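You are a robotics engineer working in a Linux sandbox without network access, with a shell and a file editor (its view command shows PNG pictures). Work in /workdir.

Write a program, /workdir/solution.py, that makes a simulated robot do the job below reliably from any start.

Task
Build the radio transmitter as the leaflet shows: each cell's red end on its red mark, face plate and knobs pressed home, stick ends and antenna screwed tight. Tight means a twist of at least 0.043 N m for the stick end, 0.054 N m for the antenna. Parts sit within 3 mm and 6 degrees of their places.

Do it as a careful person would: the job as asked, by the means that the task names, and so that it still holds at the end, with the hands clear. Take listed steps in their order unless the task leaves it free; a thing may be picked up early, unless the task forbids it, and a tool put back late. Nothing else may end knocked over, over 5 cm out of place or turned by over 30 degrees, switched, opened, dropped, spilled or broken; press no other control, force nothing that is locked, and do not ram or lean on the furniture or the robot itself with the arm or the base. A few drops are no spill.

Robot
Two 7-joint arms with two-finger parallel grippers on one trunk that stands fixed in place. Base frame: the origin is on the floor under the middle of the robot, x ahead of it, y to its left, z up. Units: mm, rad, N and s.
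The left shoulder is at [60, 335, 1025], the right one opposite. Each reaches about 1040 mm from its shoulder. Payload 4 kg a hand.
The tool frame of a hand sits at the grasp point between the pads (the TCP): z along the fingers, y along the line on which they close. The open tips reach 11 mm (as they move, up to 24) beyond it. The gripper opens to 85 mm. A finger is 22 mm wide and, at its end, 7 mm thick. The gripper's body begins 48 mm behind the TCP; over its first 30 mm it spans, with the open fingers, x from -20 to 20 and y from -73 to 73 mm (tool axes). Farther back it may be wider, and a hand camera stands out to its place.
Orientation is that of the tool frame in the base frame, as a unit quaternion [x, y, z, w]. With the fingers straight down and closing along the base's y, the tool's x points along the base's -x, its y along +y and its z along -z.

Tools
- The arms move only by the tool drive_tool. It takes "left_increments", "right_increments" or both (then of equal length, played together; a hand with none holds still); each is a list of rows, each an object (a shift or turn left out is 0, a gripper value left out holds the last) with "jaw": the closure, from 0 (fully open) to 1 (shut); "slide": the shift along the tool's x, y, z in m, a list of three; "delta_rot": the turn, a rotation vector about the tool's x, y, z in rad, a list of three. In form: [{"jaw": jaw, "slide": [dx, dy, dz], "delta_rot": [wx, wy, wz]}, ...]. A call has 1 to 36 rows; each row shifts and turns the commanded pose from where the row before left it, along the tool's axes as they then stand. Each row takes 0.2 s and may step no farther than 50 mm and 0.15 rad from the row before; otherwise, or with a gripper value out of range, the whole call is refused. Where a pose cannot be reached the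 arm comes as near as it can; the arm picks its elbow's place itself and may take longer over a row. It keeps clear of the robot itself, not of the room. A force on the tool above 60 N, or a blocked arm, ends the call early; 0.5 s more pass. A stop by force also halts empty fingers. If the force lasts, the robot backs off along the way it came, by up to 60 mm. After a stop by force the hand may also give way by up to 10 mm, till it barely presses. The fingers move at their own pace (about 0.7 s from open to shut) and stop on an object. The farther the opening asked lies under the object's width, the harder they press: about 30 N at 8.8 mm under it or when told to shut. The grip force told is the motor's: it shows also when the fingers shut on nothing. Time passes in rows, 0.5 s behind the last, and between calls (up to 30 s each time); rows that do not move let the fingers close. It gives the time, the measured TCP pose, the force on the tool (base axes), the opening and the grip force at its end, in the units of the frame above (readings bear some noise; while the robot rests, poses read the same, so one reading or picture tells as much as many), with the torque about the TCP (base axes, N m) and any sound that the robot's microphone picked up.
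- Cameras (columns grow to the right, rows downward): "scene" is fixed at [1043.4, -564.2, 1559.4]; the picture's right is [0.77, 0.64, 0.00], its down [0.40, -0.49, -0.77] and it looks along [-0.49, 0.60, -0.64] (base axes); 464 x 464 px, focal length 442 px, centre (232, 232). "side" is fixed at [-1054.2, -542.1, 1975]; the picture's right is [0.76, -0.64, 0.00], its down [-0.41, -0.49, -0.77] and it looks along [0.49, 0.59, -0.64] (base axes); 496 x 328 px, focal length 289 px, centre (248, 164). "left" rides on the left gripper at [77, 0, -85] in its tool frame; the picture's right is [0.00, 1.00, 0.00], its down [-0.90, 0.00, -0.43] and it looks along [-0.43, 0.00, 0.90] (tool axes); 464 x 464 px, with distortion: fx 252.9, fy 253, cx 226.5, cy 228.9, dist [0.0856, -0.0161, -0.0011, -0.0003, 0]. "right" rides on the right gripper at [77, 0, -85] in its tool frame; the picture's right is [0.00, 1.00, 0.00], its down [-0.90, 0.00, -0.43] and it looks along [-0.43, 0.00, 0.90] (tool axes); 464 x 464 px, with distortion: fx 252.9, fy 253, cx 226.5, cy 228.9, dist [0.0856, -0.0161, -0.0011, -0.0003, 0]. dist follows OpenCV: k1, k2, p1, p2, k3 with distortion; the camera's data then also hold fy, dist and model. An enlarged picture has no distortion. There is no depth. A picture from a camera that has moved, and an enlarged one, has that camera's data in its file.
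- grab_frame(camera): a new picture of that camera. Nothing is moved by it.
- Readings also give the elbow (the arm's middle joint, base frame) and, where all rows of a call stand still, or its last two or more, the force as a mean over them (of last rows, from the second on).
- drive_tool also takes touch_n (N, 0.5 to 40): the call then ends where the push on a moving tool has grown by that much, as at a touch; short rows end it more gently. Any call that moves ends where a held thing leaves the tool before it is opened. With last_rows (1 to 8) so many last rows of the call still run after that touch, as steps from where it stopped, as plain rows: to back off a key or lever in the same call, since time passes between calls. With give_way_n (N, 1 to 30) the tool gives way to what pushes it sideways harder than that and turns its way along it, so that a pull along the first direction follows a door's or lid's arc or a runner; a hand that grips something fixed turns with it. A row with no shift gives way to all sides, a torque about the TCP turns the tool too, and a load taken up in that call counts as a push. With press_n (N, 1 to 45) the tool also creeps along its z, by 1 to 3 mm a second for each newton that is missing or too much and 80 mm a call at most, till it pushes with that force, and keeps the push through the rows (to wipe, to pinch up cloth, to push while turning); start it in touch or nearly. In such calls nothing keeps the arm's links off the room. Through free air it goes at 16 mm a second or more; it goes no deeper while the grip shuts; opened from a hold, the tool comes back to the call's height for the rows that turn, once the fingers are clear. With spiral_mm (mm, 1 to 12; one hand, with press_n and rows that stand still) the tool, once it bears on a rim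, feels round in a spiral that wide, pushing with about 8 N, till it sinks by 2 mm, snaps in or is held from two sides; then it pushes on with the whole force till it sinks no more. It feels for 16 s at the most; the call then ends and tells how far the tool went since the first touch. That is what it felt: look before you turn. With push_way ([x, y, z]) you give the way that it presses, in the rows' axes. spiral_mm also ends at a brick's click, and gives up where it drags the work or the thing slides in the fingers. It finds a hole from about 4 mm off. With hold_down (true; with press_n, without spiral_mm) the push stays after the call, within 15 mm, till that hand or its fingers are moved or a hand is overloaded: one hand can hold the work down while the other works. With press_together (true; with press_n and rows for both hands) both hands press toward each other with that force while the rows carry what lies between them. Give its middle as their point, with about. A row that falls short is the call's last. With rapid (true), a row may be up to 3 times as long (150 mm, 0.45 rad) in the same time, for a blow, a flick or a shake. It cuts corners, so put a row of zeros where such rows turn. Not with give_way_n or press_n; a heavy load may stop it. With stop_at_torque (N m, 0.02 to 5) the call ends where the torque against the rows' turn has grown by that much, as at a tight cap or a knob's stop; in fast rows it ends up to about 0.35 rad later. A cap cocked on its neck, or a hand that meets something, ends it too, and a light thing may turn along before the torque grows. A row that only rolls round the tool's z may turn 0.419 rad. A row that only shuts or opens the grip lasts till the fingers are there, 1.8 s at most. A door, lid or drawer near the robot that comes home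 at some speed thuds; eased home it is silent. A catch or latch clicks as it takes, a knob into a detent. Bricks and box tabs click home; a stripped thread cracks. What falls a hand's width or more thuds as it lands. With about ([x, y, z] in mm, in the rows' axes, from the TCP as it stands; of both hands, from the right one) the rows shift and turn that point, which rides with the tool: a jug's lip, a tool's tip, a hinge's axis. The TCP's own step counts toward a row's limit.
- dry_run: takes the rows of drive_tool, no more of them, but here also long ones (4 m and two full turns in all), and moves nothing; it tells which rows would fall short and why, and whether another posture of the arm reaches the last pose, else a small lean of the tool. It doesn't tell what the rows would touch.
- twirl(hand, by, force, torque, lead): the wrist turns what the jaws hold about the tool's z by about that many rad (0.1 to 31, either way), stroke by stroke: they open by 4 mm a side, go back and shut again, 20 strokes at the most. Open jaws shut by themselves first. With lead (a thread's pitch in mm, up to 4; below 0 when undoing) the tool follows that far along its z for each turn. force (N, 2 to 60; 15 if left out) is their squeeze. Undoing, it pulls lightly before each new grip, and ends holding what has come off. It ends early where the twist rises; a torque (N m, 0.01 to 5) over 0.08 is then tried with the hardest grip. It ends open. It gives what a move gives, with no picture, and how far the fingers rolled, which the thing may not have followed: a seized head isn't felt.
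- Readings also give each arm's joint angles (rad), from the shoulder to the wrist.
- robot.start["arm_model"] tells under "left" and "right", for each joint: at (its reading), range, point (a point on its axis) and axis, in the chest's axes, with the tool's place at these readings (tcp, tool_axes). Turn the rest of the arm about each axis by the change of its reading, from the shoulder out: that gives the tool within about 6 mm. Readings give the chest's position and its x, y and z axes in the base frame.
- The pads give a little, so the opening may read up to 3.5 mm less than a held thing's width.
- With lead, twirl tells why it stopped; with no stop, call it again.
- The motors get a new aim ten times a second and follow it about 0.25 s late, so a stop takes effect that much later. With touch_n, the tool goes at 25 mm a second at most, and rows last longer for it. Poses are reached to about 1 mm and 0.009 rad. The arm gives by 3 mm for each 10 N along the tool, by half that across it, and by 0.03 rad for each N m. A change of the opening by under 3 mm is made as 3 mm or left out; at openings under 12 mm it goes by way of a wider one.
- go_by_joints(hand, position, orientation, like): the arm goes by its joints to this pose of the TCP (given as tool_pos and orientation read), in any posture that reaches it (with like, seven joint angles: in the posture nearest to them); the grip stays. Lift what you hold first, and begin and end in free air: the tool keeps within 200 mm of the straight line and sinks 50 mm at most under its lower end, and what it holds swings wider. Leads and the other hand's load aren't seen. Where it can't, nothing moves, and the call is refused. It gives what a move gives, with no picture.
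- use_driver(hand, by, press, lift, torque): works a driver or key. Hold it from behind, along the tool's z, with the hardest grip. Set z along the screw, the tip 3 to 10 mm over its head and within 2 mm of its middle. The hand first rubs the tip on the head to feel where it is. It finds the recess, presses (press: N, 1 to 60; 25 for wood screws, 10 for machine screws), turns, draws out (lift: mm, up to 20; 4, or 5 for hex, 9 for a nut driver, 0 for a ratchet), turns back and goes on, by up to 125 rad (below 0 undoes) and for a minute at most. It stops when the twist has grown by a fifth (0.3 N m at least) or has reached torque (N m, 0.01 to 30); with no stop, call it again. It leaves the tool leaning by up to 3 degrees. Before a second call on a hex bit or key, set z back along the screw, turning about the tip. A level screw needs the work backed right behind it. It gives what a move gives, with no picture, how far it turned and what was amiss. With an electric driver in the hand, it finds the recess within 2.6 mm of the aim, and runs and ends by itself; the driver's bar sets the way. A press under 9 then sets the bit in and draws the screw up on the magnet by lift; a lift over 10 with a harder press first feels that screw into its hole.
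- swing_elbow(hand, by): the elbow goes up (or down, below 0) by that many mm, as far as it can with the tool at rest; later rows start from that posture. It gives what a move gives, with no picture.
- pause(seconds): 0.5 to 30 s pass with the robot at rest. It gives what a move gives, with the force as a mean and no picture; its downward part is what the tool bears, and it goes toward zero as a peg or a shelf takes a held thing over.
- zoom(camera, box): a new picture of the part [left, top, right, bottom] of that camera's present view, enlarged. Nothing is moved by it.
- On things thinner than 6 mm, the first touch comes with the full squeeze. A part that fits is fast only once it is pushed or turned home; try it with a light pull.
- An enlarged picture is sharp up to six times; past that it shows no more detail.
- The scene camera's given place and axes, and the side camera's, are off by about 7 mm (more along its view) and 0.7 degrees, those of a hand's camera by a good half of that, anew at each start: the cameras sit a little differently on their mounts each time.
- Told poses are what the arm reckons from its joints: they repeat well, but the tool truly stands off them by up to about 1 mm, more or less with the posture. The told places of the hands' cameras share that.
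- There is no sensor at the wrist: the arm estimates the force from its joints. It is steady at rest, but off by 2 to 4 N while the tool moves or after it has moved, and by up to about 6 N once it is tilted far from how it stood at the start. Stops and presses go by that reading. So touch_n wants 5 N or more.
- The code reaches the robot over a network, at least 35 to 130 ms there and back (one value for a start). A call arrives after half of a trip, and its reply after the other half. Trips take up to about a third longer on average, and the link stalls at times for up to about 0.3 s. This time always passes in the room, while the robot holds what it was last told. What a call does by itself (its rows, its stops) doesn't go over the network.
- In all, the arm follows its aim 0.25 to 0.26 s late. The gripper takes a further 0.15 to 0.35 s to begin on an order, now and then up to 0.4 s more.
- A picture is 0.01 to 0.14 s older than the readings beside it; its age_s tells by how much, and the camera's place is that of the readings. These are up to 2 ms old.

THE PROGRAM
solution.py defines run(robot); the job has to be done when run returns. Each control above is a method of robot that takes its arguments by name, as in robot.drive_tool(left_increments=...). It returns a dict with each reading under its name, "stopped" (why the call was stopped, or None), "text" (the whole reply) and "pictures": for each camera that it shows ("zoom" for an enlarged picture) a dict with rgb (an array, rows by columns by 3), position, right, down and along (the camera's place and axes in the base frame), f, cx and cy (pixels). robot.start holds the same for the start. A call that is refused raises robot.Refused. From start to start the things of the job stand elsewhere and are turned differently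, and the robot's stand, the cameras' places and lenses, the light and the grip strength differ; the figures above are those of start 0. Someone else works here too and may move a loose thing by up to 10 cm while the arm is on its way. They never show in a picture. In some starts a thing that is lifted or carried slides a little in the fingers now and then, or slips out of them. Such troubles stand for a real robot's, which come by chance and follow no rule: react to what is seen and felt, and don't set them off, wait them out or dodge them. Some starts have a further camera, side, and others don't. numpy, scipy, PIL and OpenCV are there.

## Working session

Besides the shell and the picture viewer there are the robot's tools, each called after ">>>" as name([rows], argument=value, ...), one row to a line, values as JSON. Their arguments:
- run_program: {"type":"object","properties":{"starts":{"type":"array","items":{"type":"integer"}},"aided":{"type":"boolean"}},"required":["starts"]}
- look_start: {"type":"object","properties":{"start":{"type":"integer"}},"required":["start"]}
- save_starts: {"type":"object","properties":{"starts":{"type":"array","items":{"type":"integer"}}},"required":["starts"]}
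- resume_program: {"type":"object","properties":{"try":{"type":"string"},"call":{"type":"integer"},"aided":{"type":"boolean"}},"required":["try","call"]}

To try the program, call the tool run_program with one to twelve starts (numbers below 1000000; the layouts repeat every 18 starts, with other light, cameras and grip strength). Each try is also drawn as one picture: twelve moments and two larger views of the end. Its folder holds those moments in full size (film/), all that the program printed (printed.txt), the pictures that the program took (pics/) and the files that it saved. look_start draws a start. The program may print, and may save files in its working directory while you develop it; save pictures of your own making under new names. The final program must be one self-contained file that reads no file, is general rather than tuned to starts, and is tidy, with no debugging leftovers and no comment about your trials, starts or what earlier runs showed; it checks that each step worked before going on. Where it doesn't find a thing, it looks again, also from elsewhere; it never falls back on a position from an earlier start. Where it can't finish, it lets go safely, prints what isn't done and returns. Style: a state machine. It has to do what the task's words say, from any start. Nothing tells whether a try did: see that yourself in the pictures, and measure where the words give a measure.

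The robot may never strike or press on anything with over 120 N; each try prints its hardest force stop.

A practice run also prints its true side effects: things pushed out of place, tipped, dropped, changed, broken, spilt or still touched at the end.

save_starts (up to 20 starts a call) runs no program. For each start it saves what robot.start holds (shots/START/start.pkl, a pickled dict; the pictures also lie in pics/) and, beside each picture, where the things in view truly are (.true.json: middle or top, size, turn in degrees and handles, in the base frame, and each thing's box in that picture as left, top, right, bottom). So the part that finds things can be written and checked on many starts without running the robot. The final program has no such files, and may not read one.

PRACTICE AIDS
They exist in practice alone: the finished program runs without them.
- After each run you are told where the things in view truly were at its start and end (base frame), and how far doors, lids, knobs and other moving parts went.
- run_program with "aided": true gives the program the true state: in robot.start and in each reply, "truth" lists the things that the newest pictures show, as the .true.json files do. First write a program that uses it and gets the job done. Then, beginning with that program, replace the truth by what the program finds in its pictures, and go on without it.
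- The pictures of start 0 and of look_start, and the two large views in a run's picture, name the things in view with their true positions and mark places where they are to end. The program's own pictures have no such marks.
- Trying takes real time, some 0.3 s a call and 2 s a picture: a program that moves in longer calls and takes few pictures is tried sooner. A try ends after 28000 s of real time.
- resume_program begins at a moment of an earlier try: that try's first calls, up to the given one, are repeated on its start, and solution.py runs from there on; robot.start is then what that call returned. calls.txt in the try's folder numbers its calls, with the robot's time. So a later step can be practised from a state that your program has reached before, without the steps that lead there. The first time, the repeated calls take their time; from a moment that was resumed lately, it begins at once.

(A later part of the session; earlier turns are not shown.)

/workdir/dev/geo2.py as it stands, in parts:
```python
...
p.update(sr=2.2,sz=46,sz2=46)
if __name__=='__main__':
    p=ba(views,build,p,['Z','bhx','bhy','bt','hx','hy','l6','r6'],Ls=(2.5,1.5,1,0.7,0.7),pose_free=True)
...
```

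```bash
cd /workdir; cat src/d_arm.py; cat dev/collect.py
```

```text
# ---------------------------------------------------------------- the arms

SWIVEL = np.radians(25)


def tip_length(width):
    """How far the finger tips stand beyond the TCP at this opening."""
    return np.sqrt(57.5 ** 2 - (width / 2 - 5.7) ** 2) - 32.7


def finger_points(width):
    tip, half = tip_length(width), width / 2
    one = np.vstack([block((-11, 11), (half, half + 7), (tip - 20, tip), 5.5),
                     block((-11, 11), (half + 7, half + 12.5), (tip - 31, tip - 9), 7.5)])
    return np.vstack([one, one * [1, -1, 1]])


def hand_points(width):
    tip, half = tip_length(width), width / 2
    knuckle = block((-16, 16), (half + 10, half + 30), (tip - 55, tip - 36), 16)
    return np.vstack([knuckle, knuckle * [1, -1, 1], block((-18, 18), (-70, 70), (-70, -50), 20),
                      block((-54, -36), (-14, 14), (-120, -76), 20), block((66, 98), (-13, 13), (-105, -77), 17),
                      block((40, 86), (-44, 44), (-150, -122), 25), ring(38, -90, 12), ring(45, -180, 12)])


class Chain:
    """Closed-form inverse kinematics of an arm with a ball shoulder and a ball wrist."""

    def __init__(self, model, chest):
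        points, axes = np.array(model['point'], float), np.array(model['axis'], float)
        tool = np.array(model['tool_axes'], float).T
        self.shoulder = np.r_[points[0, :2], points[1, 2]] + chest
        self.upper, self.fore = norm(points[3] - points[1]), norm(points[5] - points[3])
        self.hand = norm(model['tcp'] - points[5])
        for i in range(6, -1, -1):
            back = spin(axes[i], -np.degrees(model['at'][i]))[:3, :3]
            axes[i + 1:], tool = axes[i + 1:] @ back.T, back @ tool
        self.signs = np.round([axes[i, 1 if i % 2 else 2] for i in range(7)])
        self.tool = np.round(tool)

    @staticmethod
    def euler(m):
        return (np.arctan2(m[..., 1, 2], m[..., 0, 2]), np.arccos(np.clip(m[..., 2, 2], -1, 1)),
                np.arctan2(m[..., 2, 1], -m[..., 2, 0]))

    def posture(self, poses):
        """The joint angles at these poses, and the distance from the shoulder to the wrist."""
        way = poses[..., :3, 3] - self.hand * poses[..., :3, 2] - self.shoulder
        span, way = norm(way, axis=-1, keepdims=True), unit(way)
        up = unit(Z - way * way[..., 2:])
        bend = up * np.cos(SWIVEL) + np.sign(self.shoulder[1]) * np.cross(up, way) * np.sin(SWIVEL)
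        reach = np.clip(span, 150, self.upper + self.fore - 0.1)
        along = (self.upper ** 2 - self.fore ** 2 + reach ** 2) / (2 * reach)
        elbow = along * way + np.sqrt(self.upper ** 2 - along ** 2) * bend
        upper, fore, hinge = unit(elbow), unit(reach * way - elbow), np.cross(bend, way)
        q1, q2, q3 = self.euler(np.stack([np.cross(hinge, upper), hinge, upper], -1))
        q5, q6, q7 = self.euler(np.stack([np.cross(hinge, fore), hinge, fore], -2) @ poses[..., :3, :3] @ self.tool.T)
        flip = abs(q5) > 2.1
        q5, q6, q7 = wrapped(q5 + np.pi * flip), np.where(flip, -q6, q6), wrapped(q7 + np.pi * flip)
        q4 = np.radians(angle_between(upper, fore))
        return np.stack([q1, q2, q3, q4, q5, q6, q7], -1) * self.signs, span[..., 0]

    def strain(self, poses):
        """How awkward these poses are; infinite where they should not be used."""
        joints, span = self.posture(poses)
        q5, q6, q7 = np.moveaxis(abs(joints[..., 4:]), -1, 0)
        spare = self.upper + self.fore - span
        excess = np.stack([(60 - spare) / 45, (400 - span) / 80, (q5 - 1.3) / 0.7, (0.6 - q6) / 0.4,
                           (q6 - 1.6) / 0.3, (q7 - 2.3) / 0.55])
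        return np.where(excess.max(0) > 1, np.inf, (np.maximum(excess, 0) ** 2).sum(0))

    def track(self, joints, poses):
        """The wrist's three joints, followed without a break from these angles through the poses."""
        wrists = [joints[4:]]
        for wrist in self.posture(np.array(poses))[0][:, 4:]:
            steps = wrapped(np.array([wrist, wrist * [1, -1, 1] + [np.pi, 0, np.pi]]) - wrists[-1])
            wrists.append(wrists[-1] + steps[abs(steps).sum(1).argmin()])
        return np.array(wrists)


class Arm:
    def __init__(self, robot, side):
        self.robot, self.side = robot, side
        self.chain = Chain(robot.start['arm_model'][side], robot.start['chest position'])
        self.heard = ''
        self.read(robot.start)
        self.aim = self.pose
        self.told_mount = inv(self.pose) @ camera_pose(robot.start['pictures'][side])
        self.mount = self.told_mount
        outward = np.sign(self.chain.shoulder[1])
        self.rest = shift(self.chain.shoulder + [390, 50 * outward, -25]) @ spin(Z, 150 * outward) @ spin(Y, 180)

    def read(self, reply):
        rotation = Rotation.from_quat(reply[self.side + '_orientation']).as_matrix()
        self.pose = frame(rotation, reply[self.side + '_tool_pos'])
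        self.joints = np.array(reply[self.side + '_joint angles'])
        self.width = reply[self.side + '_width']
        self.heard += ' '.join(text for text in reply['text'].split('\n') if text.startswith('heard'))

    def follow(self, steps, **options):
        """Plays poses and openings (numbers) in turn; tells whether a touch or a search ended it."""
        for first in range(0, len(steps), 36):
            rows = []
            for step in steps[first:first + 36]:
                if np.ndim(step):
                    change, self.aim = inv(self.aim) @ step, step
                    rows.append({'slide': (change[:3, 3] / 1000).tolist(), 'delta_rot': turn_of(change).tolist()})
                else:
                    rows.append({'jaw': float(np.clip(1 - step / 85, 0, 1))})
            try:
                reply = self.robot.drive_tool(**{self.side + '_increments': rows}, **options)
            except self.robot.Refused as refusal:
                self.aim = self.pose
                raise Setback(f'a move was refused: {refusal}')
            self.read(reply)
            short = 'out of reach' in reply['text']
            felt = 'touch_n' in options or 'press_n' in options
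            self.aim = blend(self.aim, self.pose, 1 if short or reply['stopped'] or 'press_n' in options else 0.4)
            if short or (reply['stopped'] and not felt):
                raise Setback(f"the {self.side} arm {reply['stopped'] or 'fell short'}")
            if reply['stopped']:
                return True
        return False

    def go(self, goal, stride=40.0, **options):
        return self.follow(line(self.aim, goal, stride), **options)

    def grip(self, width):
        self.follow([width])

    def press(self, force, steps=None, **options):
        """Pushes straight down with this force, at rest or through the given poses."""
        way = (-Z @ self.aim[:3, :3]).tolist()
        return self.follow(steps or [self.aim] * 5, press_n=force, push_way=way, **options)

    def jump(self, goal):
        """Goes by the joints, into the posture that the plans count on."""
        try:
            reply = self.robot.go_by_joints(
                hand=self.side, position=goal[:3, 3].tolist(), like=self.chain.posture(goal)[0].tolist(),
                orientation=Rotation.from_matrix(goal[:3, :3]).as_quat().tolist())
        except self.robot.Refused as refusal:
            raise Setback(f'a move was refused: {refusal}')
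        self.read(reply)
        self.aim = self.pose if reply['stopped'] else goal
        if reply['stopped']:
            raise Setback(f"the {self.side} arm {reply['stopped']}")

    def glide(self, start, goal):
        """A straight path that leaves the wrist in its planned posture, or None."""
        lean = swing(start[:3, 2], goal[:3, 2])
        roll = np.degrees(turn_of(inv(lean @ start) @ goal)[2])
        for turn in (roll, roll - 360 * np.sign(roll)):
            tilt = turn_of(lean)
            count = int(max(norm(goal[:3, 3] - start[:3, 3]) / 40, (norm(tilt) + abs(np.radians(turn))) / 0.13)) + 1
            path = [frame((spin(tilt, np.degrees(t)) @ start @ spin(Z, turn * t))[:3, :3],
                          (1 - t) * start[:3, 3] + t * goal[:3, 3]) for t in np.arange(1, count + 1) / count]
            wrists = self.chain.track(self.joints, path)
            if (abs(wrists).max(0) < [2.6, 1.98, 2.97]).all() and abs(np.diff(wrists, axis=0)).max() < 0.8 \
                    and abs(wrists[-1] - self.chain.posture(goal)[0][4:]).max() < 0.1:
                return path
        return None

    def picture(self, point=None, size=None):
        """An undistorted picture of the whole view, or of a square of this size round the point."""
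        box = [0, 0, PIXELS, PIXELS]
        if point is not None:
            lens = self.robot.start['pictures'][self.side]
            x, y, depth = at(inv(self.pose @ self.mount), point)
            half = np.clip(lens['f'] * size / depth / 2, PIXELS / 12 + 1, PIXELS / 2)
            middle = np.clip(lens['f'] * np.array([x, y]) / depth + [lens['cx'], lens['cy']], half, PIXELS - half)
            box = np.r_[middle - half, middle + half].astype(int).tolist()
        return View(self, self.robot.zoom(camera=self.side, box=box)['pictures']['zoom'])

    def viewpoints(self, point, direction, distance):
        """The tool poses, one for each roll, at which the camera sees the point along this direction."""
        camera = shift(point - distance * unit(direction)) @ swing(Z, unit(direction))
        return np.array([camera @ spin(Z, roll) @ spin(X, -8) @ inv(self.mount) for roll in range(0, 360, 15)])


import pickle, time
exec(open('/workdir/src/a_base.py').read()); 
PIXELS=464
def camera_pose(picture):
    u, _, vt = np.linalg.svd(np.c_[picture['right'], picture['down'], picture['along']])
    return frame(u @ vt, picture['position'])
class View:
    def __init__(s,arm,pic): s.pic=dict(pic,side=arm.side,width=arm.width,told_mount=arm.told_mount,pose=arm.pose)
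exec(open('/workdir/src/d_arm.py').read())
np.set_printoptions(precision=2,suppress=True,linewidth=200)
def run(robot):
    log=open('log.txt','w'); data={}
    arms={s:Arm(robot,s) for s in('left','right')}
    T={}
    def clock(): return robot.pause(seconds=0.5)['time']
    def travel(A,goal):
        path=A.glide(A.aim,goal)
        t=A.t
        if path: A.follow(path)
        else: A.jump(goal)
        print(A.side,'glide' if path else 'JUMP','%.1f'%(A.t-t),'dq',A.joints-A.chain.posture(goal)[0],'q',A.joints[4:],'e',A.pose[:3,3]-goal[:3,3],file=log,flush=True)
    rd=Arm.read
    def read(s,r): rd(s,r); s.t=r['time']
    Arm.read=read
    def look(A,P,d,dist):
        c=A.viewpoints(np.array(P,float),np.array(d,float),dist)
        cost=A.chain.strain(c)+0.5*abs(A.chain.posture(c)[0][:,4:]-A.joints[4:]).sum(1)+np.where(c[:,2,3]<870,np.inf,0)
        if not np.isfinite(cost.min()): print('no view',P,d,file=log); return False
        travel(A,c[cost.argmin()]); return True
    def keep(name,v): data[name]=v.pic
    for A in arms.values(): A.t=0; A.jump(A.rest); print(A.joints,file=log)
    truth={}
    def note():
        r=robot.grab_frame(camera='scene')
    things=[]
    def add(ts):
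        for t in ts or []:
            if not any(t['name']==u['name'] and norm(np.array(t['centre'])-u['centre'])<12 for u in things): things.append(t)
    add(robot.start['truth'])
    zoom=robot.zoom
    for s,A in arms.items():
        sg=1 if s=='left' else -1; h=s[0]
        tool=spin(Y,-25)@spin(Z,180)@spin(Y,180)
        travel(A,shift(560,sg*260,950)@tool)
        for w in (85,14):
            A.grip(w); keep(f'{h}_fing{w}',A.picture(at(A.pose,[0,0,0]),135 if w>50 else 70))
        A.grip(85)
        for i,y in enumerate((260,130,0)):
            travel(A,shift(620,sg*y,960)@tool); keep(f'{h}_ov{i}',A.picture()); add(robot.grab_frame(camera=s).get('truth'))
        y0=[t for t in things if t['name']=='face plate'][0]['centre'][1]-205
        C=np.array([685,y0,770.])
        for i,(yaw,tow,off,dist) in enumerate(((180,0,0,270),(90,-20,0,300),(10,0,0,300),(260,-20,0,300))):
            R=spin(Z,sg*tow)@spin(Y,-25 if i!=2 else -12)@spin(Z,sg*(yaw-tow))@spin(Y,180)
            cam=R@A.mount; ray=cam[:3,:3]@[0,-np.sin(0.14),np.cos(0.14)]
            g=shift(C-dist*ray-cam[:3,3])@R
            if np.isfinite(A.chain.strain(g)): travel(A,g); keep(f'{h}_case{i}',A.picture(C,250))
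        names={}
        for t in list(things):
            n=t['name'].split()[-1] if t['name'].split()[0] not in('radio','display','menu','trim') else t['name'].split()[0]
            if n not in('radio','display','menu','trim','gimbal','cell','end','antenna','plate'): continue
            P=np.array(t['centre']); names[n]=names.get(n,-1)+1
            if (P[1]>y0+20)!=(sg>0): continue
            way=unit((P-A.chain.shoulder)*[1,1,0]); side=np.cross(Z,way); size={'plate':260,'antenna':150,'cell':130,'gimbal':120,'display':110}.get(n,90)
            for j,d in enumerate([-Z+0.25*side+0.1*way,-Z-0.25*side+0.1*way]+([-Z+0.9*way] if t['tilt']>30 else [])):
                if look(A,P,d,300 if j<2 else 260): keep(f'{n}{names[n]}_{j}',A.picture(P,size)); data[f'{n}{names[n]}_{j}']['thing']=t
        travel(A,A.rest)
    data['things']=things; data['start']={k:v for k,v in robot.start.items()}
    pickle.dump(data,open('data.pkl','wb'))
```

```bash
cd /workdir; cat dev/dv.py; cat dev/mont.py; cat v/all.txt | head -80; cat runs/017_start7/log.txt | head -50
```

```text
import sys; sys.path.insert(0,'/workdir/dev')
from xarm import *
from scipy.optimize import least_squares
from scipy.ndimage import map_coordinates, gaussian_filter1d
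class V:
        p = pickle.load(open(path if path.endswith('.pkl') else path + '.pkl', 'rb')); s.pic = p; s.name=path
        s.rgb = p['rgb']; s.c0 = np.array(p['position'], float)
        A = np.c_[p['right'], p['down'], p['along']]; u, _, vt = np.linalg.svd(A); s.A0 = u @ vt
        s.f0, s.cx, s.cy = p['f'], p['cx'], p['cy']; s.hand = p.get('hand'); s.cal(np.zeros(7))
        s.lum = s.rgb.astype(np.float32).mean(2)
    def cal(s, x):
        s.c = s.c0 + s.A0 @ x[:3]; s.A = s.A0 @ rotv(x[3:6]); s.f = s.f0 * (1 + (x[6] if len(x) > 6 else 0))
    def proj(s, P):
        q = (np.asarray(P, float) - s.c) @ s.A
        return q[..., :2] / q[..., 2:] * s.f + [s.cx, s.cy]
    def ray(s, uv):
        uv = np.asarray(uv, float)
        return unit(np.concatenate([(uv - [s.cx, s.cy]) / s.f, np.ones(uv.shape[:-1] + (1,))], -1) @ s.A.T)
    def hit(s, uv, z):
        d = s.ray(uv); return s.c + d * ((z - s.c[2]) / d[..., 2:])
    def ortho(s, cx, cy, z, hx, hy, k=5, grid=10):
        X, Y = np.meshgrid(cx + hx - np.arange(int(2 * hx * k)) / k, cy + hy - np.arange(int(2 * hy * k)) / k, indexing='ij')
        uv = s.proj(np.stack([X, Y, np.full_like(X, z)], -1)).astype(np.float32)
        im = cv2.remap(s.rgb[:, :, ::-1], uv[..., 0], uv[..., 1], cv2.INTER_CUBIC)
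        for a in np.arange(-int(hx / grid) * grid, hx + 1, grid):
            cv2.putText(im, str(int(a)), (0, int((hx - a) * k)), 0, 0.35, (0, 255, 255))
            for b in np.arange(-int(hy / grid) * grid, hy + 1, grid):
                cv2.circle(im, (int((hy - b) * k), int((hx - a) * k)), 1, (0, 255, 255), -1)
        for b in np.arange(-int(hy / grid) * grid, hy + 1, grid): cv2.putText(im, str(int(b)), (int((hy - b) * k), 10), 0, 0.35, (0, 255, 255))
        return im

def seg(a, b, n, m=1.5):
    a, b = np.array(a, float), np.array(b, float); L = np.linalg.norm(b - a); t = np.linspace(m / L, 1 - m / L, n)[:, None]
    return a + t * (b - a), np.tile((b - a) / L, (n, 1))
def rect(cx, cy, hx, hy, z, n=6, m=1.5):
    c = [(cx + hx, cy - hy, z), (cx + hx, cy + hy, z), (cx - hx, cy + hy, z), (cx - hx, cy - hy, z)]
    e = [seg(c[i], c[(i + 1) % 4], n, m) for i in range(4)]
    return np.vstack([a for a, _ in e]), np.vstack([b for _, b in e])
def circ(cx, cy, r, z, n=16):
    a = np.arange(n) * 2 * np.pi / n
    return np.c_[cx + r * np.cos(a), cy + r * np.sin(a), np.full(n, z)], np.c_[-np.sin(a), np.cos(a), np.zeros(n)]
def measure(v, P, T, pol, L, img=None):
    """pol=+1: brighter inside (left of the tangent seen from above)"""
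    img = v.lum if img is None else img
    uv = v.proj(P); t = unit(v.proj(P + 0.1 * T) - uv); n = np.c_[-t[:, 1], t[:, 0]]   # outward
    s = np.arange(-L - 2, L + 2.01, 0.5)
    Q = uv[:, None, None] + s[None, :, None, None] * n[:, None, None] + np.array([-2, -1, 0, 1, 2.])[None, None, :, None] * t[:, None, None]
    pr = map_coordinates(img, [Q[..., 1] - 0.5, Q[..., 0] - 0.5], order=1, mode='nearest').mean(2)
    g = -gaussian_filter1d(pr, 1.5, axis=1, order=1) * 2 * np.asarray(pol)[..., None]
    w = g * np.exp(-0.5 * (s / (0.8 * L)) ** 2); w[:, :4] = w[:, -4:] = -1e9
    i = w.argmax(1); r = np.arange(len(i))
    for _ in range(2): i = np.clip(i + (g[r, i + 1] > g[r, i]) - 1 * (g[r, i - 1] > g[r, i]), 2, len(s) - 3)
    a, b, c = g[r, i - 1], g[r, i], g[r, i + 1]
    d = s[i] + 0.5 * np.clip(0.5 * (a - c) / np.minimum(a - 2 * b + c, -1e-6), -1, 1)
    H, W = img.shape
    ok = (b > 2.0) & (b >= a) & (b >= c) & (Q[..., 0].min((1, 2)) > 0) & (Q[..., 0].max((1, 2)) < W) & (Q[..., 1].min((1, 2)) > 0) & (Q[..., 1].max((1, 2)) < H)
    return uv + d[:, None] * n, n, ok
def ba(views, build, p0, fixed, Ls=(4, 2.5, 1.5, 1, 1), prior={}, pose_free=False, camfix=None):
    """build(p, view) -> P,T,pol. p: dict. cameras: p['l0'..'l6'], p['r0'..]"""
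    p = dict(p0)
    for h in 'lr':
        for i in range(7): p.setdefault(f'{h}{i}', 0.)
    groups = sorted({(v.hand, tuple(v.c0.round(0))) for v in views})
    for v in views: v.g = groups.index((v.hand, tuple(v.c0.round(0))))
    if pose_free:
        for g in range(len(groups)):
            for i in range(6): p.setdefault(f'g{g}_{i}', 0.)
    keys = [k for k in p if k not in fixed and not (k[0] in 'lr' and k[1:].isdigit() and (camfix or k[0] not in {v.hand[0] for v in views}))]
    def setcam(v, q):
        x = np.array([q[f'{v.hand[0]}{i}'] for i in range(7)]) * [1, 1, 1, 1e-3, 1e-3, 1e-3, 1e-3]
        if pose_free: x[:6] += np.array([q[f'g{v.g}_{i}'] for i in range(6)]) * [1, 1, 1, 1e-3, 1e-3, 1e-3]
        v.cal(x)
    for L in Ls:
        obs = []
        for v in views:
            setcam(v, p); P, T, pol = build(p, v); k = v.f / np.linalg.norm(P.mean(0) - v.c)
            m, n, ok = measure(v, P, T, pol, max(2, L * k)); obs.append((m, n, ok & (pol != 0), k))
        def res(x):
            q = dict(p); q.update(zip(keys, x)); out = []; cache = {}
            for v, (m, n, ok, k) in zip(views, obs):
                setcam(v, q)
                if v.g not in cache: cache[v.g] = build(q, v)[0]
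                out.append(((v.proj(cache[v.g][ok]) - m[ok]) * n[ok]).sum(1) / k)
            out.append([0.01 * (q[k] - p0.get(k, 0)) / prior.get(k, 0.1 if k[0] == 'g' and k[1].isdigit() else 5) for k in keys])
            return np.concatenate(out)
        r = least_squares(res, [p[k] for k in keys], loss='cauchy', f_scale=0.15 * L, max_nfev=8)
        p.update(zip(keys, r.x)); print('L', L, 'n', len(r.fun), 'med', np.median(abs(r.fun)).round(3), 'p80', np.percentile(abs(r.fun), 80).round(3))
    res(r.x)
    return p
def draw(v, P, col=(0, 255, 255), im=None, k=2):
    if im is None: im = cv2.resize(v.rgb[:, :, ::-1], None, fx=k, fy=k, interpolation=cv2.INTER_CUBIC)
    for u in v.proj(P) * k:
        if abs(u).max() < 1e4: cv2.circle(im, (int(u[0]), int(u[1])), 1, col, -1)
    return im
import sys,cv2,numpy as np
out,nc=sys.argv[1],int(sys.argv[2])
ims=[cv2.imread(f) for f in sys.argv[3:]]
h=max(i.shape[0] for i in ims); w=max(i.shape[1] for i in ims)
L=[]
for f,i in zip(sys.argv[3:],ims):
    c=np.zeros((h,w,3),np.uint8); c[:i.shape[0],:i.shape[1]]=i
    cv2.putText(c,f.split('/')[-1][:-4],(4,14),0,0.5,(0,255,255),1); L.append(c)
while len(L)%nc: L.append(np.zeros((h,w,3),np.uint8))
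cv2.imwrite(out,np.vstack([np.hstack(L[i:i+nc]) for i in range(0,len(L),nc)]))
== 0 [433.9, 152.5, 1101.0] [439.3, -319.4, 1056.8] [-0.1, 0.1, 1024.9] ['scene', 'right', 'left', 'side'] 252.9 (464, 464, 3)
   antenna [780.0, -277.0, 796.0] [14.0, 14.0, 88.0] -90.0 0 [752.0, 840.0]
   display module [689.0, -192.0, 765.0] [54.0, 26.0, 26.0] -43.0 0 [752.0, 778.0]
   face plate [710.0, 200.0, 774.0] [170.0, 180.0, 21.0] -90.0 0 [764.0, 785.0]
   folded teal t-shirt [638.0, -435.0, 771.0] [215.0, 244.0, 21.0] -89.0 0 [761.0, 781.0]
   folded teal t-shirt [647.0, -442.0, 750.0] [215.0, 244.0, 21.0] -91.0 0 [738.0, 762.0]
   gear grease jar [590.0, 370.0, 769.0] [46.0, 46.0, 59.0] -90.0 0 [740.0, 799.0]
   menu knob [565.0, 22.0, 760.0] [27.0, 27.0, 16.0] 162.0 0 [752.0, 768.0]
   radio module [705.0, -270.0, 762.0] [22.0, 40.0, 21.0] -6.0 0 [752.0, 773.0]
   round cell [570.0, -266.0, 761.0] [65.0, 18.0, 18.0] -180.0 10 [750.0, 771.0]
   round cell [570.0, -204.0, 761.0] [65.0, 18.0, 18.0] 0.0 10 [750.0, 771.0]
   stick end [609.0, -127.0, 759.0] [15.0, 15.0, 25.0] 28.0 86 [751.0, 767.0]
   stick end [660.0, -277.0, 759.0] [15.0, 15.0, 25.0] 163.0 86 [751.0, 767.0]
   stick gimbal [528.0, -151.0, 778.0] [42.0, 42.0, 53.0] 56.0 0 [752.0, 805.0]
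   stick gimbal [765.0, -220.0, 778.0] [42.0, 42.0, 53.0] -94.0 0 [752.0, 805.0]
   trim knob [534.0, 237.0, 760.0] [16.0, 16.0, 17.0] 114.0 0 [752.0, 769.0]
   trim knob [597.0, 191.0, 760.0] [16.0, 16.0, 17.0] 18.0 0 [752.0, 769.0]
== 1 [430.8, 160.4, 1067.6] [478.6, -257.3, 1017.2] [0.0, -0.0, 1024.9] ['scene', 'right', 'left', 'side'] 252.9 (464, 464, 3)
   antenna [780.0, -227.0, 796.0] [14.0, 14.0, 88.0] -90.0 0 [752.0, 840.0]
   display module [699.0, -144.0, 765.0] [54.0, 26.0, 26.0] -8.0 0 [752.0, 778.0]
   face plate [710.0, 250.0, 774.0] [170.0, 180.0, 21.0] -90.0 0 [764.0, 785.0]
   folded teal t-shirt [638.0, -385.0, 771.0] [215.0, 244.0, 21.0] -89.0 0 [761.0, 781.0]
   folded teal t-shirt [647.0, -392.0, 750.0] [215.0, 244.0, 21.0] -91.0 0 [738.0, 762.0]
   menu knob [533.0, 108.0, 760.0] [27.0, 27.0, 16.0] -136.0 0 [752.0, 768.0]
   radio module [726.0, -208.0, 762.0] [22.0, 40.0, 21.0] -30.0 0 [752.0, 773.0]
   round cell [570.0, -216.0, 761.0] [65.0, 18.0, 18.0] -180.0 10 [750.0, 771.0]
   round cell [570.0, -154.0, 761.0] [65.0, 18.0, 18.0] 0.0 10 [750.0, 771.0]
   stick end [533.0, -118.0, 759.0] [15.0, 15.0, 25.0] 107.0 86 [751.0, 767.0]
   stick end [565.0, 0.0, 759.0] [15.0, 15.0, 25.0] 52.0 86 [751.0, 767.0]
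   stick gimbal [736.0, -82.0, 778.0] [42.0, 42.0, 53.0] 32.0 0 [752.0, 805.0]
   stick gimbal [806.0, -167.0, 778.0] [42.0, 42.0, 53.0] -31.0 0 [752.0, 805.0]
   transmitter building board [665.0, 45.0, 752.0] [600.0, 290.0, 24.0] -90.0 0 [740.0, 764.0]
   trim knob [529.0, 323.0, 760.0] [16.0, 16.0, 17.0] -123.0 0 [752.0, 769.0]
   trim knob [592.0, 187.0, 760.0] [16.0, 16.0, 17.0] -162.0 0 [752.0, 769.0]
== 2 [425.2, 175.0, 1067.4] [421.3, -185.5, 1074.3] [-0.0, 0.0, 1024.8] ['scene', 'right', 'left', 'side'] 252.9 (464, 464, 3)
   antenna [780.0, -227.0, 796.0] [14.0, 14.0, 88.0] -90.0 0 [752.0, 840.0]
   display module [700.0, -115.0, 765.0] [54.0, 26.0, 26.0] -93.0 0 [752.0, 778.0]
   face plate [710.0, 250.0, 774.0] [170.0, 180.0, 21.0] -90.0 0 [764.0, 785.0]
   gear grease jar [590.0, 420.0, 769.0] [46.0, 46.0, 59.0] -90.0 0 [740.0, 799.0]
   menu knob [521.0, -2.0, 760.0] [27.0, 27.0, 16.0] 96.0 0 [752.0, 768.0]
   radio module [632.0, -189.0, 762.0] [22.0, 40.0, 21.0] 174.0 0 [752.0, 773.0]
   round cell [570.0, -216.0, 761.0] [65.0, 18.0, 18.0] -180.0 10 [750.0, 771.0]
   round cell [570.0, -154.0, 761.0] [65.0, 18.0, 18.0] 0.0 10 [750.0, 771.0]
   stick end [564.0, -64.0, 759.0] [15.0, 15.0, 25.0] 66.0 85 [748.0, 770.0]
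   stick end [801.0, -140.0, 759.0] [15.0, 15.0, 25.0] 26.0 87 [748.0, 770.0]
   stick gimbal [708.0, -202.0, 778.0] [42.0, 42.0, 53.0] 155.0 0 [752.0, 805.0]
   stick gimbal [830.0, -77.0, 774.0] [42.0, 42.0, 53.0] 131.0 16 [740.0, 807.0]
   transmitter building board [665.0, 45.0, 752.0] [600.0, 290.0, 24.0] -90.0 0 [740.0, 764.0]
   transmitter case [685.0, 45.0, 775.0] [170.0, 180.0, 47.0] -90.0 0 [752.0, 799.0]
   trim knob [528.0, 197.0, 760.0] [16.0, 16.0, 17.0] 60.0 0 [752.0, 769.0]
   trim knob [537.0, 368.0, 748.0] [16.0, 16.0, 17.0] 0.0 90 [737.0, 759.0]
== 3 [435.5, 147.0, 1091.6] [414.0, -200.5, 1096.7] [0.1, -0.1, 1024.8] ['scene', 'right', 'left', 'side'] 252.9 (464, 464, 3)
   antenna [780.0, -227.0, 796.0] [14.0, 14.0, 88.0] -90.0 0 [752.0, 840.0]
   display module [700.0, -115.0, 765.0] [54.0, 26.0, 26.0] -93.0 0 [752.0, 778.0]
   face plate [710.0, 250.0, 774.0] [170.0, 180.0, 21.0] -90.0 0 [764.0, 785.0]
   folded teal t-shirt [638.0, -385.0, 771.0] [215.0, 244.0, 21.0] -89.0 0 [761.0, 781.0]
   menu knob [556.0, 32.0, 760.0] [27.0, 27.0, 16.0] 169.0 0 [752.0, 768.0]
   radio module [688.0, -192.0, 762.0] [22.0, 40.0, 21.0] 41.0 0 [752.0, 773.0]
   round cell [570.0, -216.0, 761.0] [65.0, 18.0, 18.0] -180.0 10 [750.0, 771.0]
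   round cell [570.0, -154.0, 761.0] [65.0, 18.0, 18.0] 0.0 10 [750.0, 771.0]
   stick end [582.0, -85.0, 759.0] [15.0, 15.0, 25.0] -114.0 86 [751.0, 767.0]
   stick end [634.0, -241.0, 759.0] [15.0, 15.0, 25.0] -17.0 86 [751.0, 767.0]
   stick gimbal [792.0, -119.0, 778.0] [42.0, 42.0, 53.0] 35.0 0 [752.0, 805.0]
   stick gimbal [835.0, 2.0, 773.0] [42.0, 42.0, 53.0] 49.0 14 [740.0, 806.0]
   transmitter building board [665.0, 45.0, 752.0] [600.0, 290.0, 24.0] -90.0 0 [740.0, 764.0]
   transmitter case [685.0, 45.0, 775.0] [170.0, 180.0, 47.0] -90.0 0 [752.0, 799.0]
   trim knob [565.0, 252.0, 760.0] [16.0, 16.0, 17.0] -90.0 0 [752.0, 769.0]
   trim knob [575.0, 340.0, 760.0] [16.0, 16.0, 17.0] -30.0 0 [752.0, 769.0]
== 4 [496.4, 219.8, 1040.8] [416.3, -194.0, 1100.4] [0.0, -0.0, 1024.9] ['scene', 'right', 'left', 'side'] 252.9 (464, 464, 3)
   antenna [780.0, -227.0, 796.0] [14.0, 14.0, 88.0] -90.0 0 [752.0, 840.0]
   canopy polish bottle [665.0, 420.0, 789.0] [38.0, 38.0, 99.0] -90.0 0 [740.0, 839.0]
   display module [658.0, -117.0, 765.0] [54.0, 26.0, 26.0] 79.0 0 [752.0, 778.0]
   face plate [710.0, 250.0, 774.0] [170.0, 180.0, 21.0] -90.0 0 [764.0, 785.0]
   gear grease jar [590.0, 420.0, 769.0] [46.0, 46.0, 59.0] -90.0 0 [740.0, 799.0]
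   menu knob [545.0, 186.0, 760.0] [27.0, 27.0, 16.0] -54.0 0 [752.0, 768.0]
   radio module [652.0, -187.0, 762.0] [22.0, 40.0, 21.0] -106.0 0 [752.0, 773.0]
   round cell [570.0, -216.0, 761.0] [65.0, 18.0, 18.0] -180.0 10 [750.0, 771.0]
   round cell [570.0, -154.0, 761.0] [65.0, 18.0, 18.0] 0.0 10 [750.0, 771.0]
   stick end [588.0, 204.0, 759.0] [15.0, 15.0, 25.0] 175.0 87 [748.0, 770.0]
   stick end [833.0, -159.0, 747.0] [15.0, 15.0, 25.0] -26.0 87 [736.0, 758.0]
[-0.89  0.45 -1.08  1.7   0.41  1.25  0.24]
[-0.84  0.42 -1.    1.7   0.37  1.24  0.27]
left glide 9.1 dq [ 0.19 -0.06  0.29 -0.02 -0.2  -0.1   0.18] q [ 0.68  0.59 -0.77] e [0.3 0.  0.4]
left glide 0.9 dq [ 0.09 -0.02  0.14 -0.02 -0.09 -0.04  0.07] q [ 0.7   0.7  -0.73] e [ 0.  -0.4 -0.4]
left glide 1.4 dq [ 0.08 -0.01  0.13 -0.02 -0.08 -0.04  0.05] q [ 0.78  0.83 -1.  ] e [ 0.2  0.3 -1.1]
left glide 2.2 dq [ 0.03  0.    0.06 -0.01 -0.03 -0.02  0.02] q [ 0.82  1.   -1.14] e [0.2 1.2 0.2]
left glide 1.8 dq [ 0.06 -0.01  0.11 -0.02 -0.07 -0.05  0.05] q [ 0.84  0.86 -1.16] e [ 0.46 -1.04  0.17]
left glide 3.2 dq [-0.11  0.12 -0.25 -0.03  0.23  0.13 -0.14] q [0.99 0.9  0.37] e [ 0.19 -0.65 -0.01]
left glide 4.0 dq [-0.17  0.21 -0.6  -0.03  0.5   0.22 -0.22] q [1.06 1.46 1.94] e [-0.08 -0.53 -0.5 ]
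left glide 7.8 dq [ 0.25 -0.07  0.41 -0.01 -0.36 -0.12  0.28] q [ 0.39  0.62 -2.14] e [ 0.1   0.13 -0.15]
left glide 2.8 dq [ 0.24 -0.07  0.41 -0.01 -0.18 -0.16  0.14] q [ 0.78  1.24 -2.06] e [-0.01  0.18  0.05]
left glide 2.1 dq [ 0.24 -0.07  0.42 -0.01 -0.24 -0.08  0.2 ] q [ 0.26  1.13 -1.83] e [-0.24  0.31 -0.15]
left glide 3.0 dq [ 0.39 -0.12  0.56 -0.01 -0.17 -0.23  0.17] q [ 0.92  0.89 -1.68] e [-0.24 -0.13  0.21]
left glide 2.6 dq [ 0.44 -0.13  0.63 -0.01 -0.35 -0.11  0.34] q [ 0.25  0.78 -1.47] e [0.66 0.07 0.3 ]
no view [507. 170. 747.] [ 0.85 -0.3  -1.  ]
left glide 1.8 dq [ 0.46 -0.13  0.65 -0.01 -0.2  -0.25  0.22] q [ 0.82  0.97 -1.97] e [-0.87  0.49 -0.22]
left glide 2.6 dq [ 0.58 -0.14  0.83 -0.   -0.38 -0.12  0.39] q [ 0.17  0.88 -1.69] e [-0.42  0.13 -0.14]
no view [497. 309. 748.] [ 0.9  -0.04 -1.  ]
left glide 3.2 dq [ 0.5  -0.14  0.7  -0.01 -0.22 -0.25  0.22] q [ 0.84  0.86 -1.54] e [ 0.29 -0.4  -0.4 ]
left glide 2.1 dq [ 0.57 -0.16  0.79 -0.01 -0.45 -0.12  0.45] q [ 0.14  0.66 -1.03] e [ 0.87 -0.52  0.49]
left glide 2.6 dq [ 0.24 -0.06  0.41 -0.02 -0.25 -0.15  0.17] q [ 0.74  0.9  -0.89] e [-0.31 -0.36 -0.65]
left glide 2.2 dq [ 0.14 -0.04  0.25 -0.01 -0.19 -0.05  0.15] q [ 0.28  0.82 -0.83] e [-0.42 -1.11 -0.42]
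left glide 2.2 dq [ 0.06 -0.01  0.19 -0.02 -0.17 -0.04  0.06] q [ 0.72  1.16 -0.67] e [ 0.31 -0.45  0.23]
left glide 1.9 dq [-0.01  0.03 -0.05 -0.02  0.05  0.01 -0.01] q [ 0.38  1.09 -0.56] e [ 0.3   0.41 -0.34]
left glide 2.9 dq [ 0.13 -0.04  0.21 -0.02 -0.08 -0.03  0.1 ] q [0.29 1.2  0.35] e [-1.3  0.2 -0.5]
right glide 61.9 dq [ 0.23 -0.08  0.35 -0.02 -0.24 -0.12  0.21] q [ 0.64  0.57 -0.74] e [-0.5  0.5 -0.4]
right glide 1.1 dq [ 0.12 -0.03  0.19 -0.02 -0.13 -0.06  0.11] q [ 0.66  0.68 -0.69] e [ 0.   0.5 -0.2]
right glide 1.4 dq [ 0.11 -0.03  0.18 -0.02 -0.12 -0.06  0.09] q [ 0.74  0.81 -0.96] e [ 0.2 -0.3 -0.4]
right glide 1.4 dq [ 0.06 -0.01  0.11 -0.02 -0.07 -0.04  0.05] q [ 0.78  0.99 -1.11] e [-0.2 -0.5 -0.2]
right glide 1.0 dq [ 0.05 -0.    0.11 -0.02 -0.08 -0.04  0.05] q [ 0.81  0.98 -1.18] e [ 0.03  0.64 -0.29]
right glide 3.2 dq [-0.1   0.09 -0.23 -0.02  0.21  0.1  -0.11] q [0.97 0.97 0.31] e [ 0.3  -0.15  0.81]
right glide 3.2 dq [-0.12  0.14 -0.53 -0.02  0.45  0.15 -0.15] q [1.02 1.51 1.97] e [-0.12 -0.98 -0.52]
right glide 7.8 dq [ 0.23 -0.06  0.41 -0.01 -0.34 -0.12  0.23] q [ 0.43  0.71 -2.3 ] e [0.08 0.92 0.97]
right glide 2.6 dq [ 0.03  0.    0.08 -0.02 -0.07 -0.01  0.03] q [ 0.42  1.22 -1.3 ] e [0.47 1.37 0.69]
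right glide 2.2 dq [ 0.1  -0.02  0.23 -0.02 -0.16 -0.08  0.08] q [ 0.83  1.2  -1.25] e [ 0.34 -0.4   0.46]
right glide 1.8 dq [-0.    0.02 -0.03 -0.02  0.03  0.01 -0.  ] q [ 0.47  1.21 -0.99] e [-0.67  1.    0.92]
right glide 2.9 dq [ 0.04 -0.01  0.13  0.   -0.1  -0.05  0.03] q [ 0.83  1.15 -0.88] e [-0.12 -0.6  -1.2 ]
right glide 5.6 dq [-0.21  0.26 -0.62 -0.02  0.85  0.23 -0.51] q [1.06 0.8  1.93] e [-0.42 -0.26 -0.38]
right JUMP 4.2 dq [-0.    0.02 -0.02 -0.01  0.02 -0.   -0.01] q [-0.13  1.26  1.55] e [-0.32  0.44 -0.33]
right glide 2.2 dq [ 0.04 -0.    0.13 -0.01 -0.1  -0.02  0.04] q [0.26 1.46 1.61] e [-0.39 -1.23 -0.1 ]
right glide 2.0 dq [ 0.03  0.    0.05 -0.01 -0.04 -0.    0.04] q [-0.22  0.99  1.64] e [-0.72  1.25  0.57]
right glide 2.7 dq [ 0.06 -0.    0.12 -0.02 -0.07 -0.01  0.06] q [0.3  1.28 1.67] e [ 0.45 -0.31 -0.03]
right glide 2.6 dq [ 0.03  0.01  0.06 -0.02 -0.04  0.    0.04] q [-0.22  1.06  1.79] e [ 0.83 -0.29 -0.09]
right glide 2.8 dq [ 0.06 -0.    0.12 -0.02 -0.07 -0.01  0.05] q [0.3  1.32 1.79] e [ 0.09 -0.2  -0.91]
right glide 2.1 dq [-0.03  0.04 -0.09 -0.02  0.08 -0.   -0.04] q [-0.05  1.37  1.86] e [ 0.01  0.6  -0.43]
right glide 2.3 dq [ 0.02  0.    0.05 -0.01 -0.04 -0.01  0.02] q [0.34 1.54 1.87] e [-0.27  0.31 -0.19]
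right glide 3.0 dq [ 0.08 -0.02  0.14 -0.02 -0.13 -0.06  0.12] q [0.74 0.51 2.49] e [ 0.07 -0.99  0.21]
right glide 5.2 dq [ 0.01  0.01  0.03 -0.01 -0.02 -0.    0.01] q [-0.15  1.29  1.23] e [-0.56 -0.33 -0.25]
right glide 1.9 dq [ 0.08 -0.02  0.25 -0.01 -0.2  -0.03  0.09] q [0.2  1.32 1.1 ] e [ 0.05 -0.07 -0.37]
right glide 3.2 dq [ 0.66 -0.15  0.94 -0.01 -0.33 -0.07  0.36] q [0.04 1.17 0.61] e [0.6 0.4 0.5]
```

```bash
cd /workdir; cat dev/ex.py; python -c "
import pickle
for s in (7,12):
    d=pickle.load(open(f'runs/017_start{s}/data.pkl','rb'))
    print(list(d.keys()))
    for t in d['things']: print({k:v for k,v in t.items() if k!='box'})
    print(d['l_case0'].keys())
    print(d['start'].keys())
    break
"
```

```text
from xarm import *
class Ex(XA):
    def __init__(s, robot, h, log):
        st = pickle.load(open('/workdir/shots/0/start.pkl','rb'))
        s.r, s.h, s.log = robot, h, log
        s.k = Kinematics(robot.start.get('arm_model', st['arm_model'])[h], np.array(st['chest position']))
        s.take(robot.start); s.cmd = s.p.copy(), s.R.copy()
    def fine(s, p, R, n=1):
        p=np.array(p,float)
        s.go(p,R)
        for i in range(n):
            e=p-s.p; r=rotvec(R@s.R.T)
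            if np.linalg.norm(e)<0.3 and np.linalg.norm(r)<0.004: break
            s.follow([(s.cmd[0]+e, rotv(r)@s.cmd[1])], tag='fix')
        s.cmd=p,R
    def down(s, d, step=2., f=6, **kw):
        s.go(s.cmd[0]-[0,0,d], step=step, touch_n=f, tag='down', **kw)
    def up(s, d, step=20): s.go(s.cmd[0]+[0,0,d], step=step, tag='up')
    def scene(s, P, mm, name, cam='scene'):
        st = pickle.load(open('/workdir/shots/0/start.pkl','rb'))['pictures'][cam]
        d=np.array(P)-st['position']; z=d@st['along']; u=st['cx']+st['f']*(d@st['right'])/z; v=st['cy']+st['f']*(d@st['down'])/z
        hw=max(39,st['f']*mm/z/2)
        r=s.r.zoom(camera=cam, box=[int(u-hw),int(v-hw),int(u+hw),int(v+hw)]); cv2.imwrite(name+'.png', r['pictures']['zoom']['rgb'][:,:,::-1])
    def truth(s, *names):
        r=s.r.grab_frame(camera='scene')
        for t in r.get('truth',[]):
            if any(n in t['name'] for n in names): print('   TRUE', {k:v for k,v in t.items() if k not in('box','size')}, file=s.log, flush=True)
def ext(w): return 11.3+np.sqrt(57.5**2-(w/2-5.7)**2)-44
def gf(yaw, lean): return rz(yaw)@ry(-lean)@DOWN
def tcp(P, low, w, R):
    """TCP so that the lowest tip corner is at height low and the pad centre line passes 6 mm above it at P"""
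    z=R[:,2]; tipz=low+11*abs(R[2,0])
    tip=np.array([P[0],P[1],tipz])+np.r_[z[:2],0]*5
    return tip-ext(w)*z

def reach(A,p,R): return float(A.k.joints(np.array(p,float),R,A.psi)[1])
def pick(A,P,low,w,R,name=None,gap=12,lift=90):
    p=tcp(P,low,w,R); print('PICK',name,reach(A,p,R),file=A.log)
    A.go([*A.cmd[0][:2],max(A.cmd[0][2],900)]); A.go([*p[:2],900],R,jaw=1-(w+gap)/85); A.fine(p+[0,0,40],R); A.go(p,step=10); A.jaw(0); A.up(lift); return p
def arc(A,C,deg,dz=0,step=8.,**kw):
    p0,R0=A.cmd; n=int(np.ceil(abs(deg)/step)); C=np.array([C[0],C[1],0.])
    A.follow([(C+rz(deg*t)@(p0-C)+[0,0,dz*t], rz(deg*t)@R0) for t in np.arange(1,n+1)/n],**kw)
['l_fing85', 'l_fing14', 'l_ov0', 'l_ov1', 'l_ov2', 'l_case0', 'l_case1', 'l_case2', 'l_case3', 'gimbal0_0', 'gimbal0_1', 'end0_0', 'end0_1', 'trim0_0', 'trim0_1', 'trim1_0', 'trim1_1', 'plate0_0', 'plate0_1', 'menu0_0', 'menu0_1', 'r_fing85', 'r_fing14', 'r_ov0', 'r_ov1', 'r_ov2', 'r_case0', 'r_case1', 'r_case2', 'r_case3', 'gimbal1_0', 'gimbal1_1', 'radio0_0', 'radio0_1', 'radio0_2', 'display0_0', 'display0_1', 'cell0_0', 'cell0_1', 'cell1_0', 'cell1_1', 'end1_0', 'end1_1', 'end1_2', 'antenna0_0', 'antenna0_1', 'things', 'start']
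{'name': 'stick gimbal', 'centre': [530.0, 90.0, 778.0], 'size': [42.0, 42.0, 53.0], 'yaw': 95.0, 'tilt': 0, 'foot_top_z': [752.0, 805.0]}
{'name': 'stick gimbal', 'centre': [765.0, -170.0, 778.0], 'size': [42.0, 42.0, 53.0], 'yaw': -94.0, 'tilt': 0, 'foot_top_z': [752.0, 805.0]}
{'name': 'radio module', 'centre': [839.0, -155.0, 751.0], 'size': [22.0, 40.0, 21.0], 'yaw': 15.0, 'tilt': 90, 'foot_top_z': [740.0, 762.0]}
{'name': 'display module', 'centre': [719.0, -225.0, 765.0], 'size': [54.0, 26.0, 26.0], 'yaw': -12.0, 'tilt': 0, 'foot_top_z': [752.0, 778.0]}
{'name': 'round cell', 'centre': [570.0, -154.0, 761.0], 'size': [65.0, 18.0, 18.0], 'yaw': 0.0, 'tilt': 10, 'foot_top_z': [750.0, 771.0]}
{'name': 'round cell', 'centre': [570.0, -216.0, 761.0], 'size': [65.0, 18.0, 18.0], 'yaw': -180.0, 'tilt': 10, 'foot_top_z': [750.0, 771.0]}
{'name': 'stick end', 'centre': [507.0, 170.0, 747.0], 'size': [15.0, 15.0, 25.0], 'yaw': -175.0, 'tilt': 85, 'foot_top_z': [736.0, 758.0]}
{'name': 'stick end', 'centre': [660.0, -184.0, 759.0], 'size': [15.0, 15.0, 25.0], 'yaw': -138.0, 'tilt': 87, 'foot_top_z': [748.0, 770.0]}
{'name': 'trim knob', 'centre': [497.0, 309.0, 748.0], 'size': [16.0, 16.0, 17.0], 'yaw': 90.0, 'tilt': 90, 'foot_top_z': [737.0, 759.0]}
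{'name': 'trim knob', 'centre': [530.0, 269.0, 760.0], 'size': [16.0, 16.0, 17.0], 'yaw': -173.0, 'tilt': 0, 'foot_top_z': [752.0, 769.0]}
{'name': 'face plate', 'centre': [710.0, 250.0, 774.0], 'size': [170.0, 180.0, 21.0], 'yaw': -90.0, 'tilt': 0, 'foot_top_z': [764.0, 785.0]}
{'name': 'menu knob', 'centre': [842.0, 70.0, 748.0], 'size': [27.0, 27.0, 16.0], 'yaw': 31.0, 'tilt': 0, 'foot_top_z': [740.0, 756.0]}
{'name': 'antenna', 'centre': [780.0, -227.0, 796.0], 'size': [14.0, 14.0, 88.0], 'yaw': -90.0, 'tilt': 0, 'foot_top_z': [752.0, 840.0]}
{'name': 'transmitter case', 'centre': [685.0, 45.0, 775.0], 'size': [170.0, 180.0, 47.0], 'yaw': -90.0, 'tilt': 0, 'foot_top_z': [752.0, 799.0]}
{'name': 'transmitter building board', 'centre': [665.0, 45.0, 752.0], 'size': [600.0, 290.0, 24.0], 'yaw': -90.0, 'tilt': 0, 'foot_top_z': [740.0, 764.0]}
{'name': 'gear grease jar', 'centre': [590.0, 420.0, 769.0], 'size': [46.0, 46.0, 59.0], 'yaw': -90.0, 'tilt': 0, 'foot_top_z': [740.0, 799.0]}
{'name': 'canopy polish bottle', 'centre': [665.0, 420.0, 789.0], 'size': [38.0, 38.0, 99.0], 'yaw': -90.0, 'tilt': 0, 'foot_top_z': [740.0, 839.0]}
{'name': 'bearing oil bottle', 'centre': [740.0, 420.0, 780.0], 'size': [29.0, 29.0, 80.0], 'yaw': -90.0, 'tilt': 0, 'foot_top_z': [740.0, 820.0]}
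{'name': 'folded teal t-shirt', 'centre': [638.0, -385.0, 771.0], 'size': [215.0, 244.0, 21.0], 'yaw': -89.0, 'tilt': 0, 'foot_top_z': [761.0, 781.0]}
{'name': 'folded teal t-shirt', 'centre': [647.0, -392.0, 750.0], 'size': [215.0, 244.0, 21.0], 'yaw': -91.0, 'tilt': 0, 'foot_top_z': [738.0, 762.0]}
dict_keys(['position', 'right', 'down', 'along', 'f', 'cx', 'cy', 'age_s', 'rgb', 'side', 'width', 'told_mount', 'pose'])
dict_keys(['stopped', 'text', 'time', 'left_tool_pos', 'left_orientation', 'left_ft_force', 'left_moment', 'left_width', 'left_grasp_force', 'left_joint angles', 'left_elbow', 'right_tool_pos', 'right_orientation', 'right_ft_force', 'right_moment', 'right_width', 'right_grasp_force', 'right_joint angles', 'right_elbow', 'chest position', 'chest axes', 'truth', 'pictures', 'arm_model'])
```

```bash
cd /workdir; cat > dev/sheet.py <<'EOF'
import sys,pickle,cv2,numpy as np,re
def sheet(out,ims,nc,size=None):
    L=[]
    for n,i in ims:
        i=np.ascontiguousarray(i)
        if size: i=cv2.resize(i,(size,size),interpolation=cv2.INTER_AREA if i.shape[0]>size else cv2.INTER_CUBIC)
        cv2.putText(i,n,(4,14),0,0.45,(0,255,255),1); L.append(i)
    while len(L)%nc: L.append(np.zeros_like(L[0]))
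    cv2.imwrite(out,np.vstack([np.hstack(L[i:i+nc]) for i in range(0,len(L),nc)]))
if __name__=='__main__':
    out,nc,size,pat=sys.argv[1],int(sys.argv[2]),int(sys.argv[3]),sys.argv[4]
    ims=[]
    for f in sys.argv[5:]:
        d=pickle.load(open(f,'rb'))
        ims+=[(f.split('/')[-2][9:]+' '+k,v['rgb'][:,:,::-1]) for k,v in d.items() if re.search(pat,k) and k not in('things','start')]
    print(len(ims),ims[0][1].shape); sheet(out,ims,nc,size)
EOF
python dev/sheet.py v/a.png 4 400 'l_|r_ov' runs/017_start7/data.pkl; python dev/sheet.py v/b.png 7 230 '^(gim|end|trim|menu|radio|disp|cell|ant|plate)' runs/017_start7/data.pkl;  python dev/sheet.py v/c.png 7 230 '^(gim|end|trim|menu|radio|disp|cell|ant|plate)' runs/017_start12/data.pkl
```

```text
12 (464, 464, 3)
28 (464, 464, 3)
29 (464, 464, 3)
```

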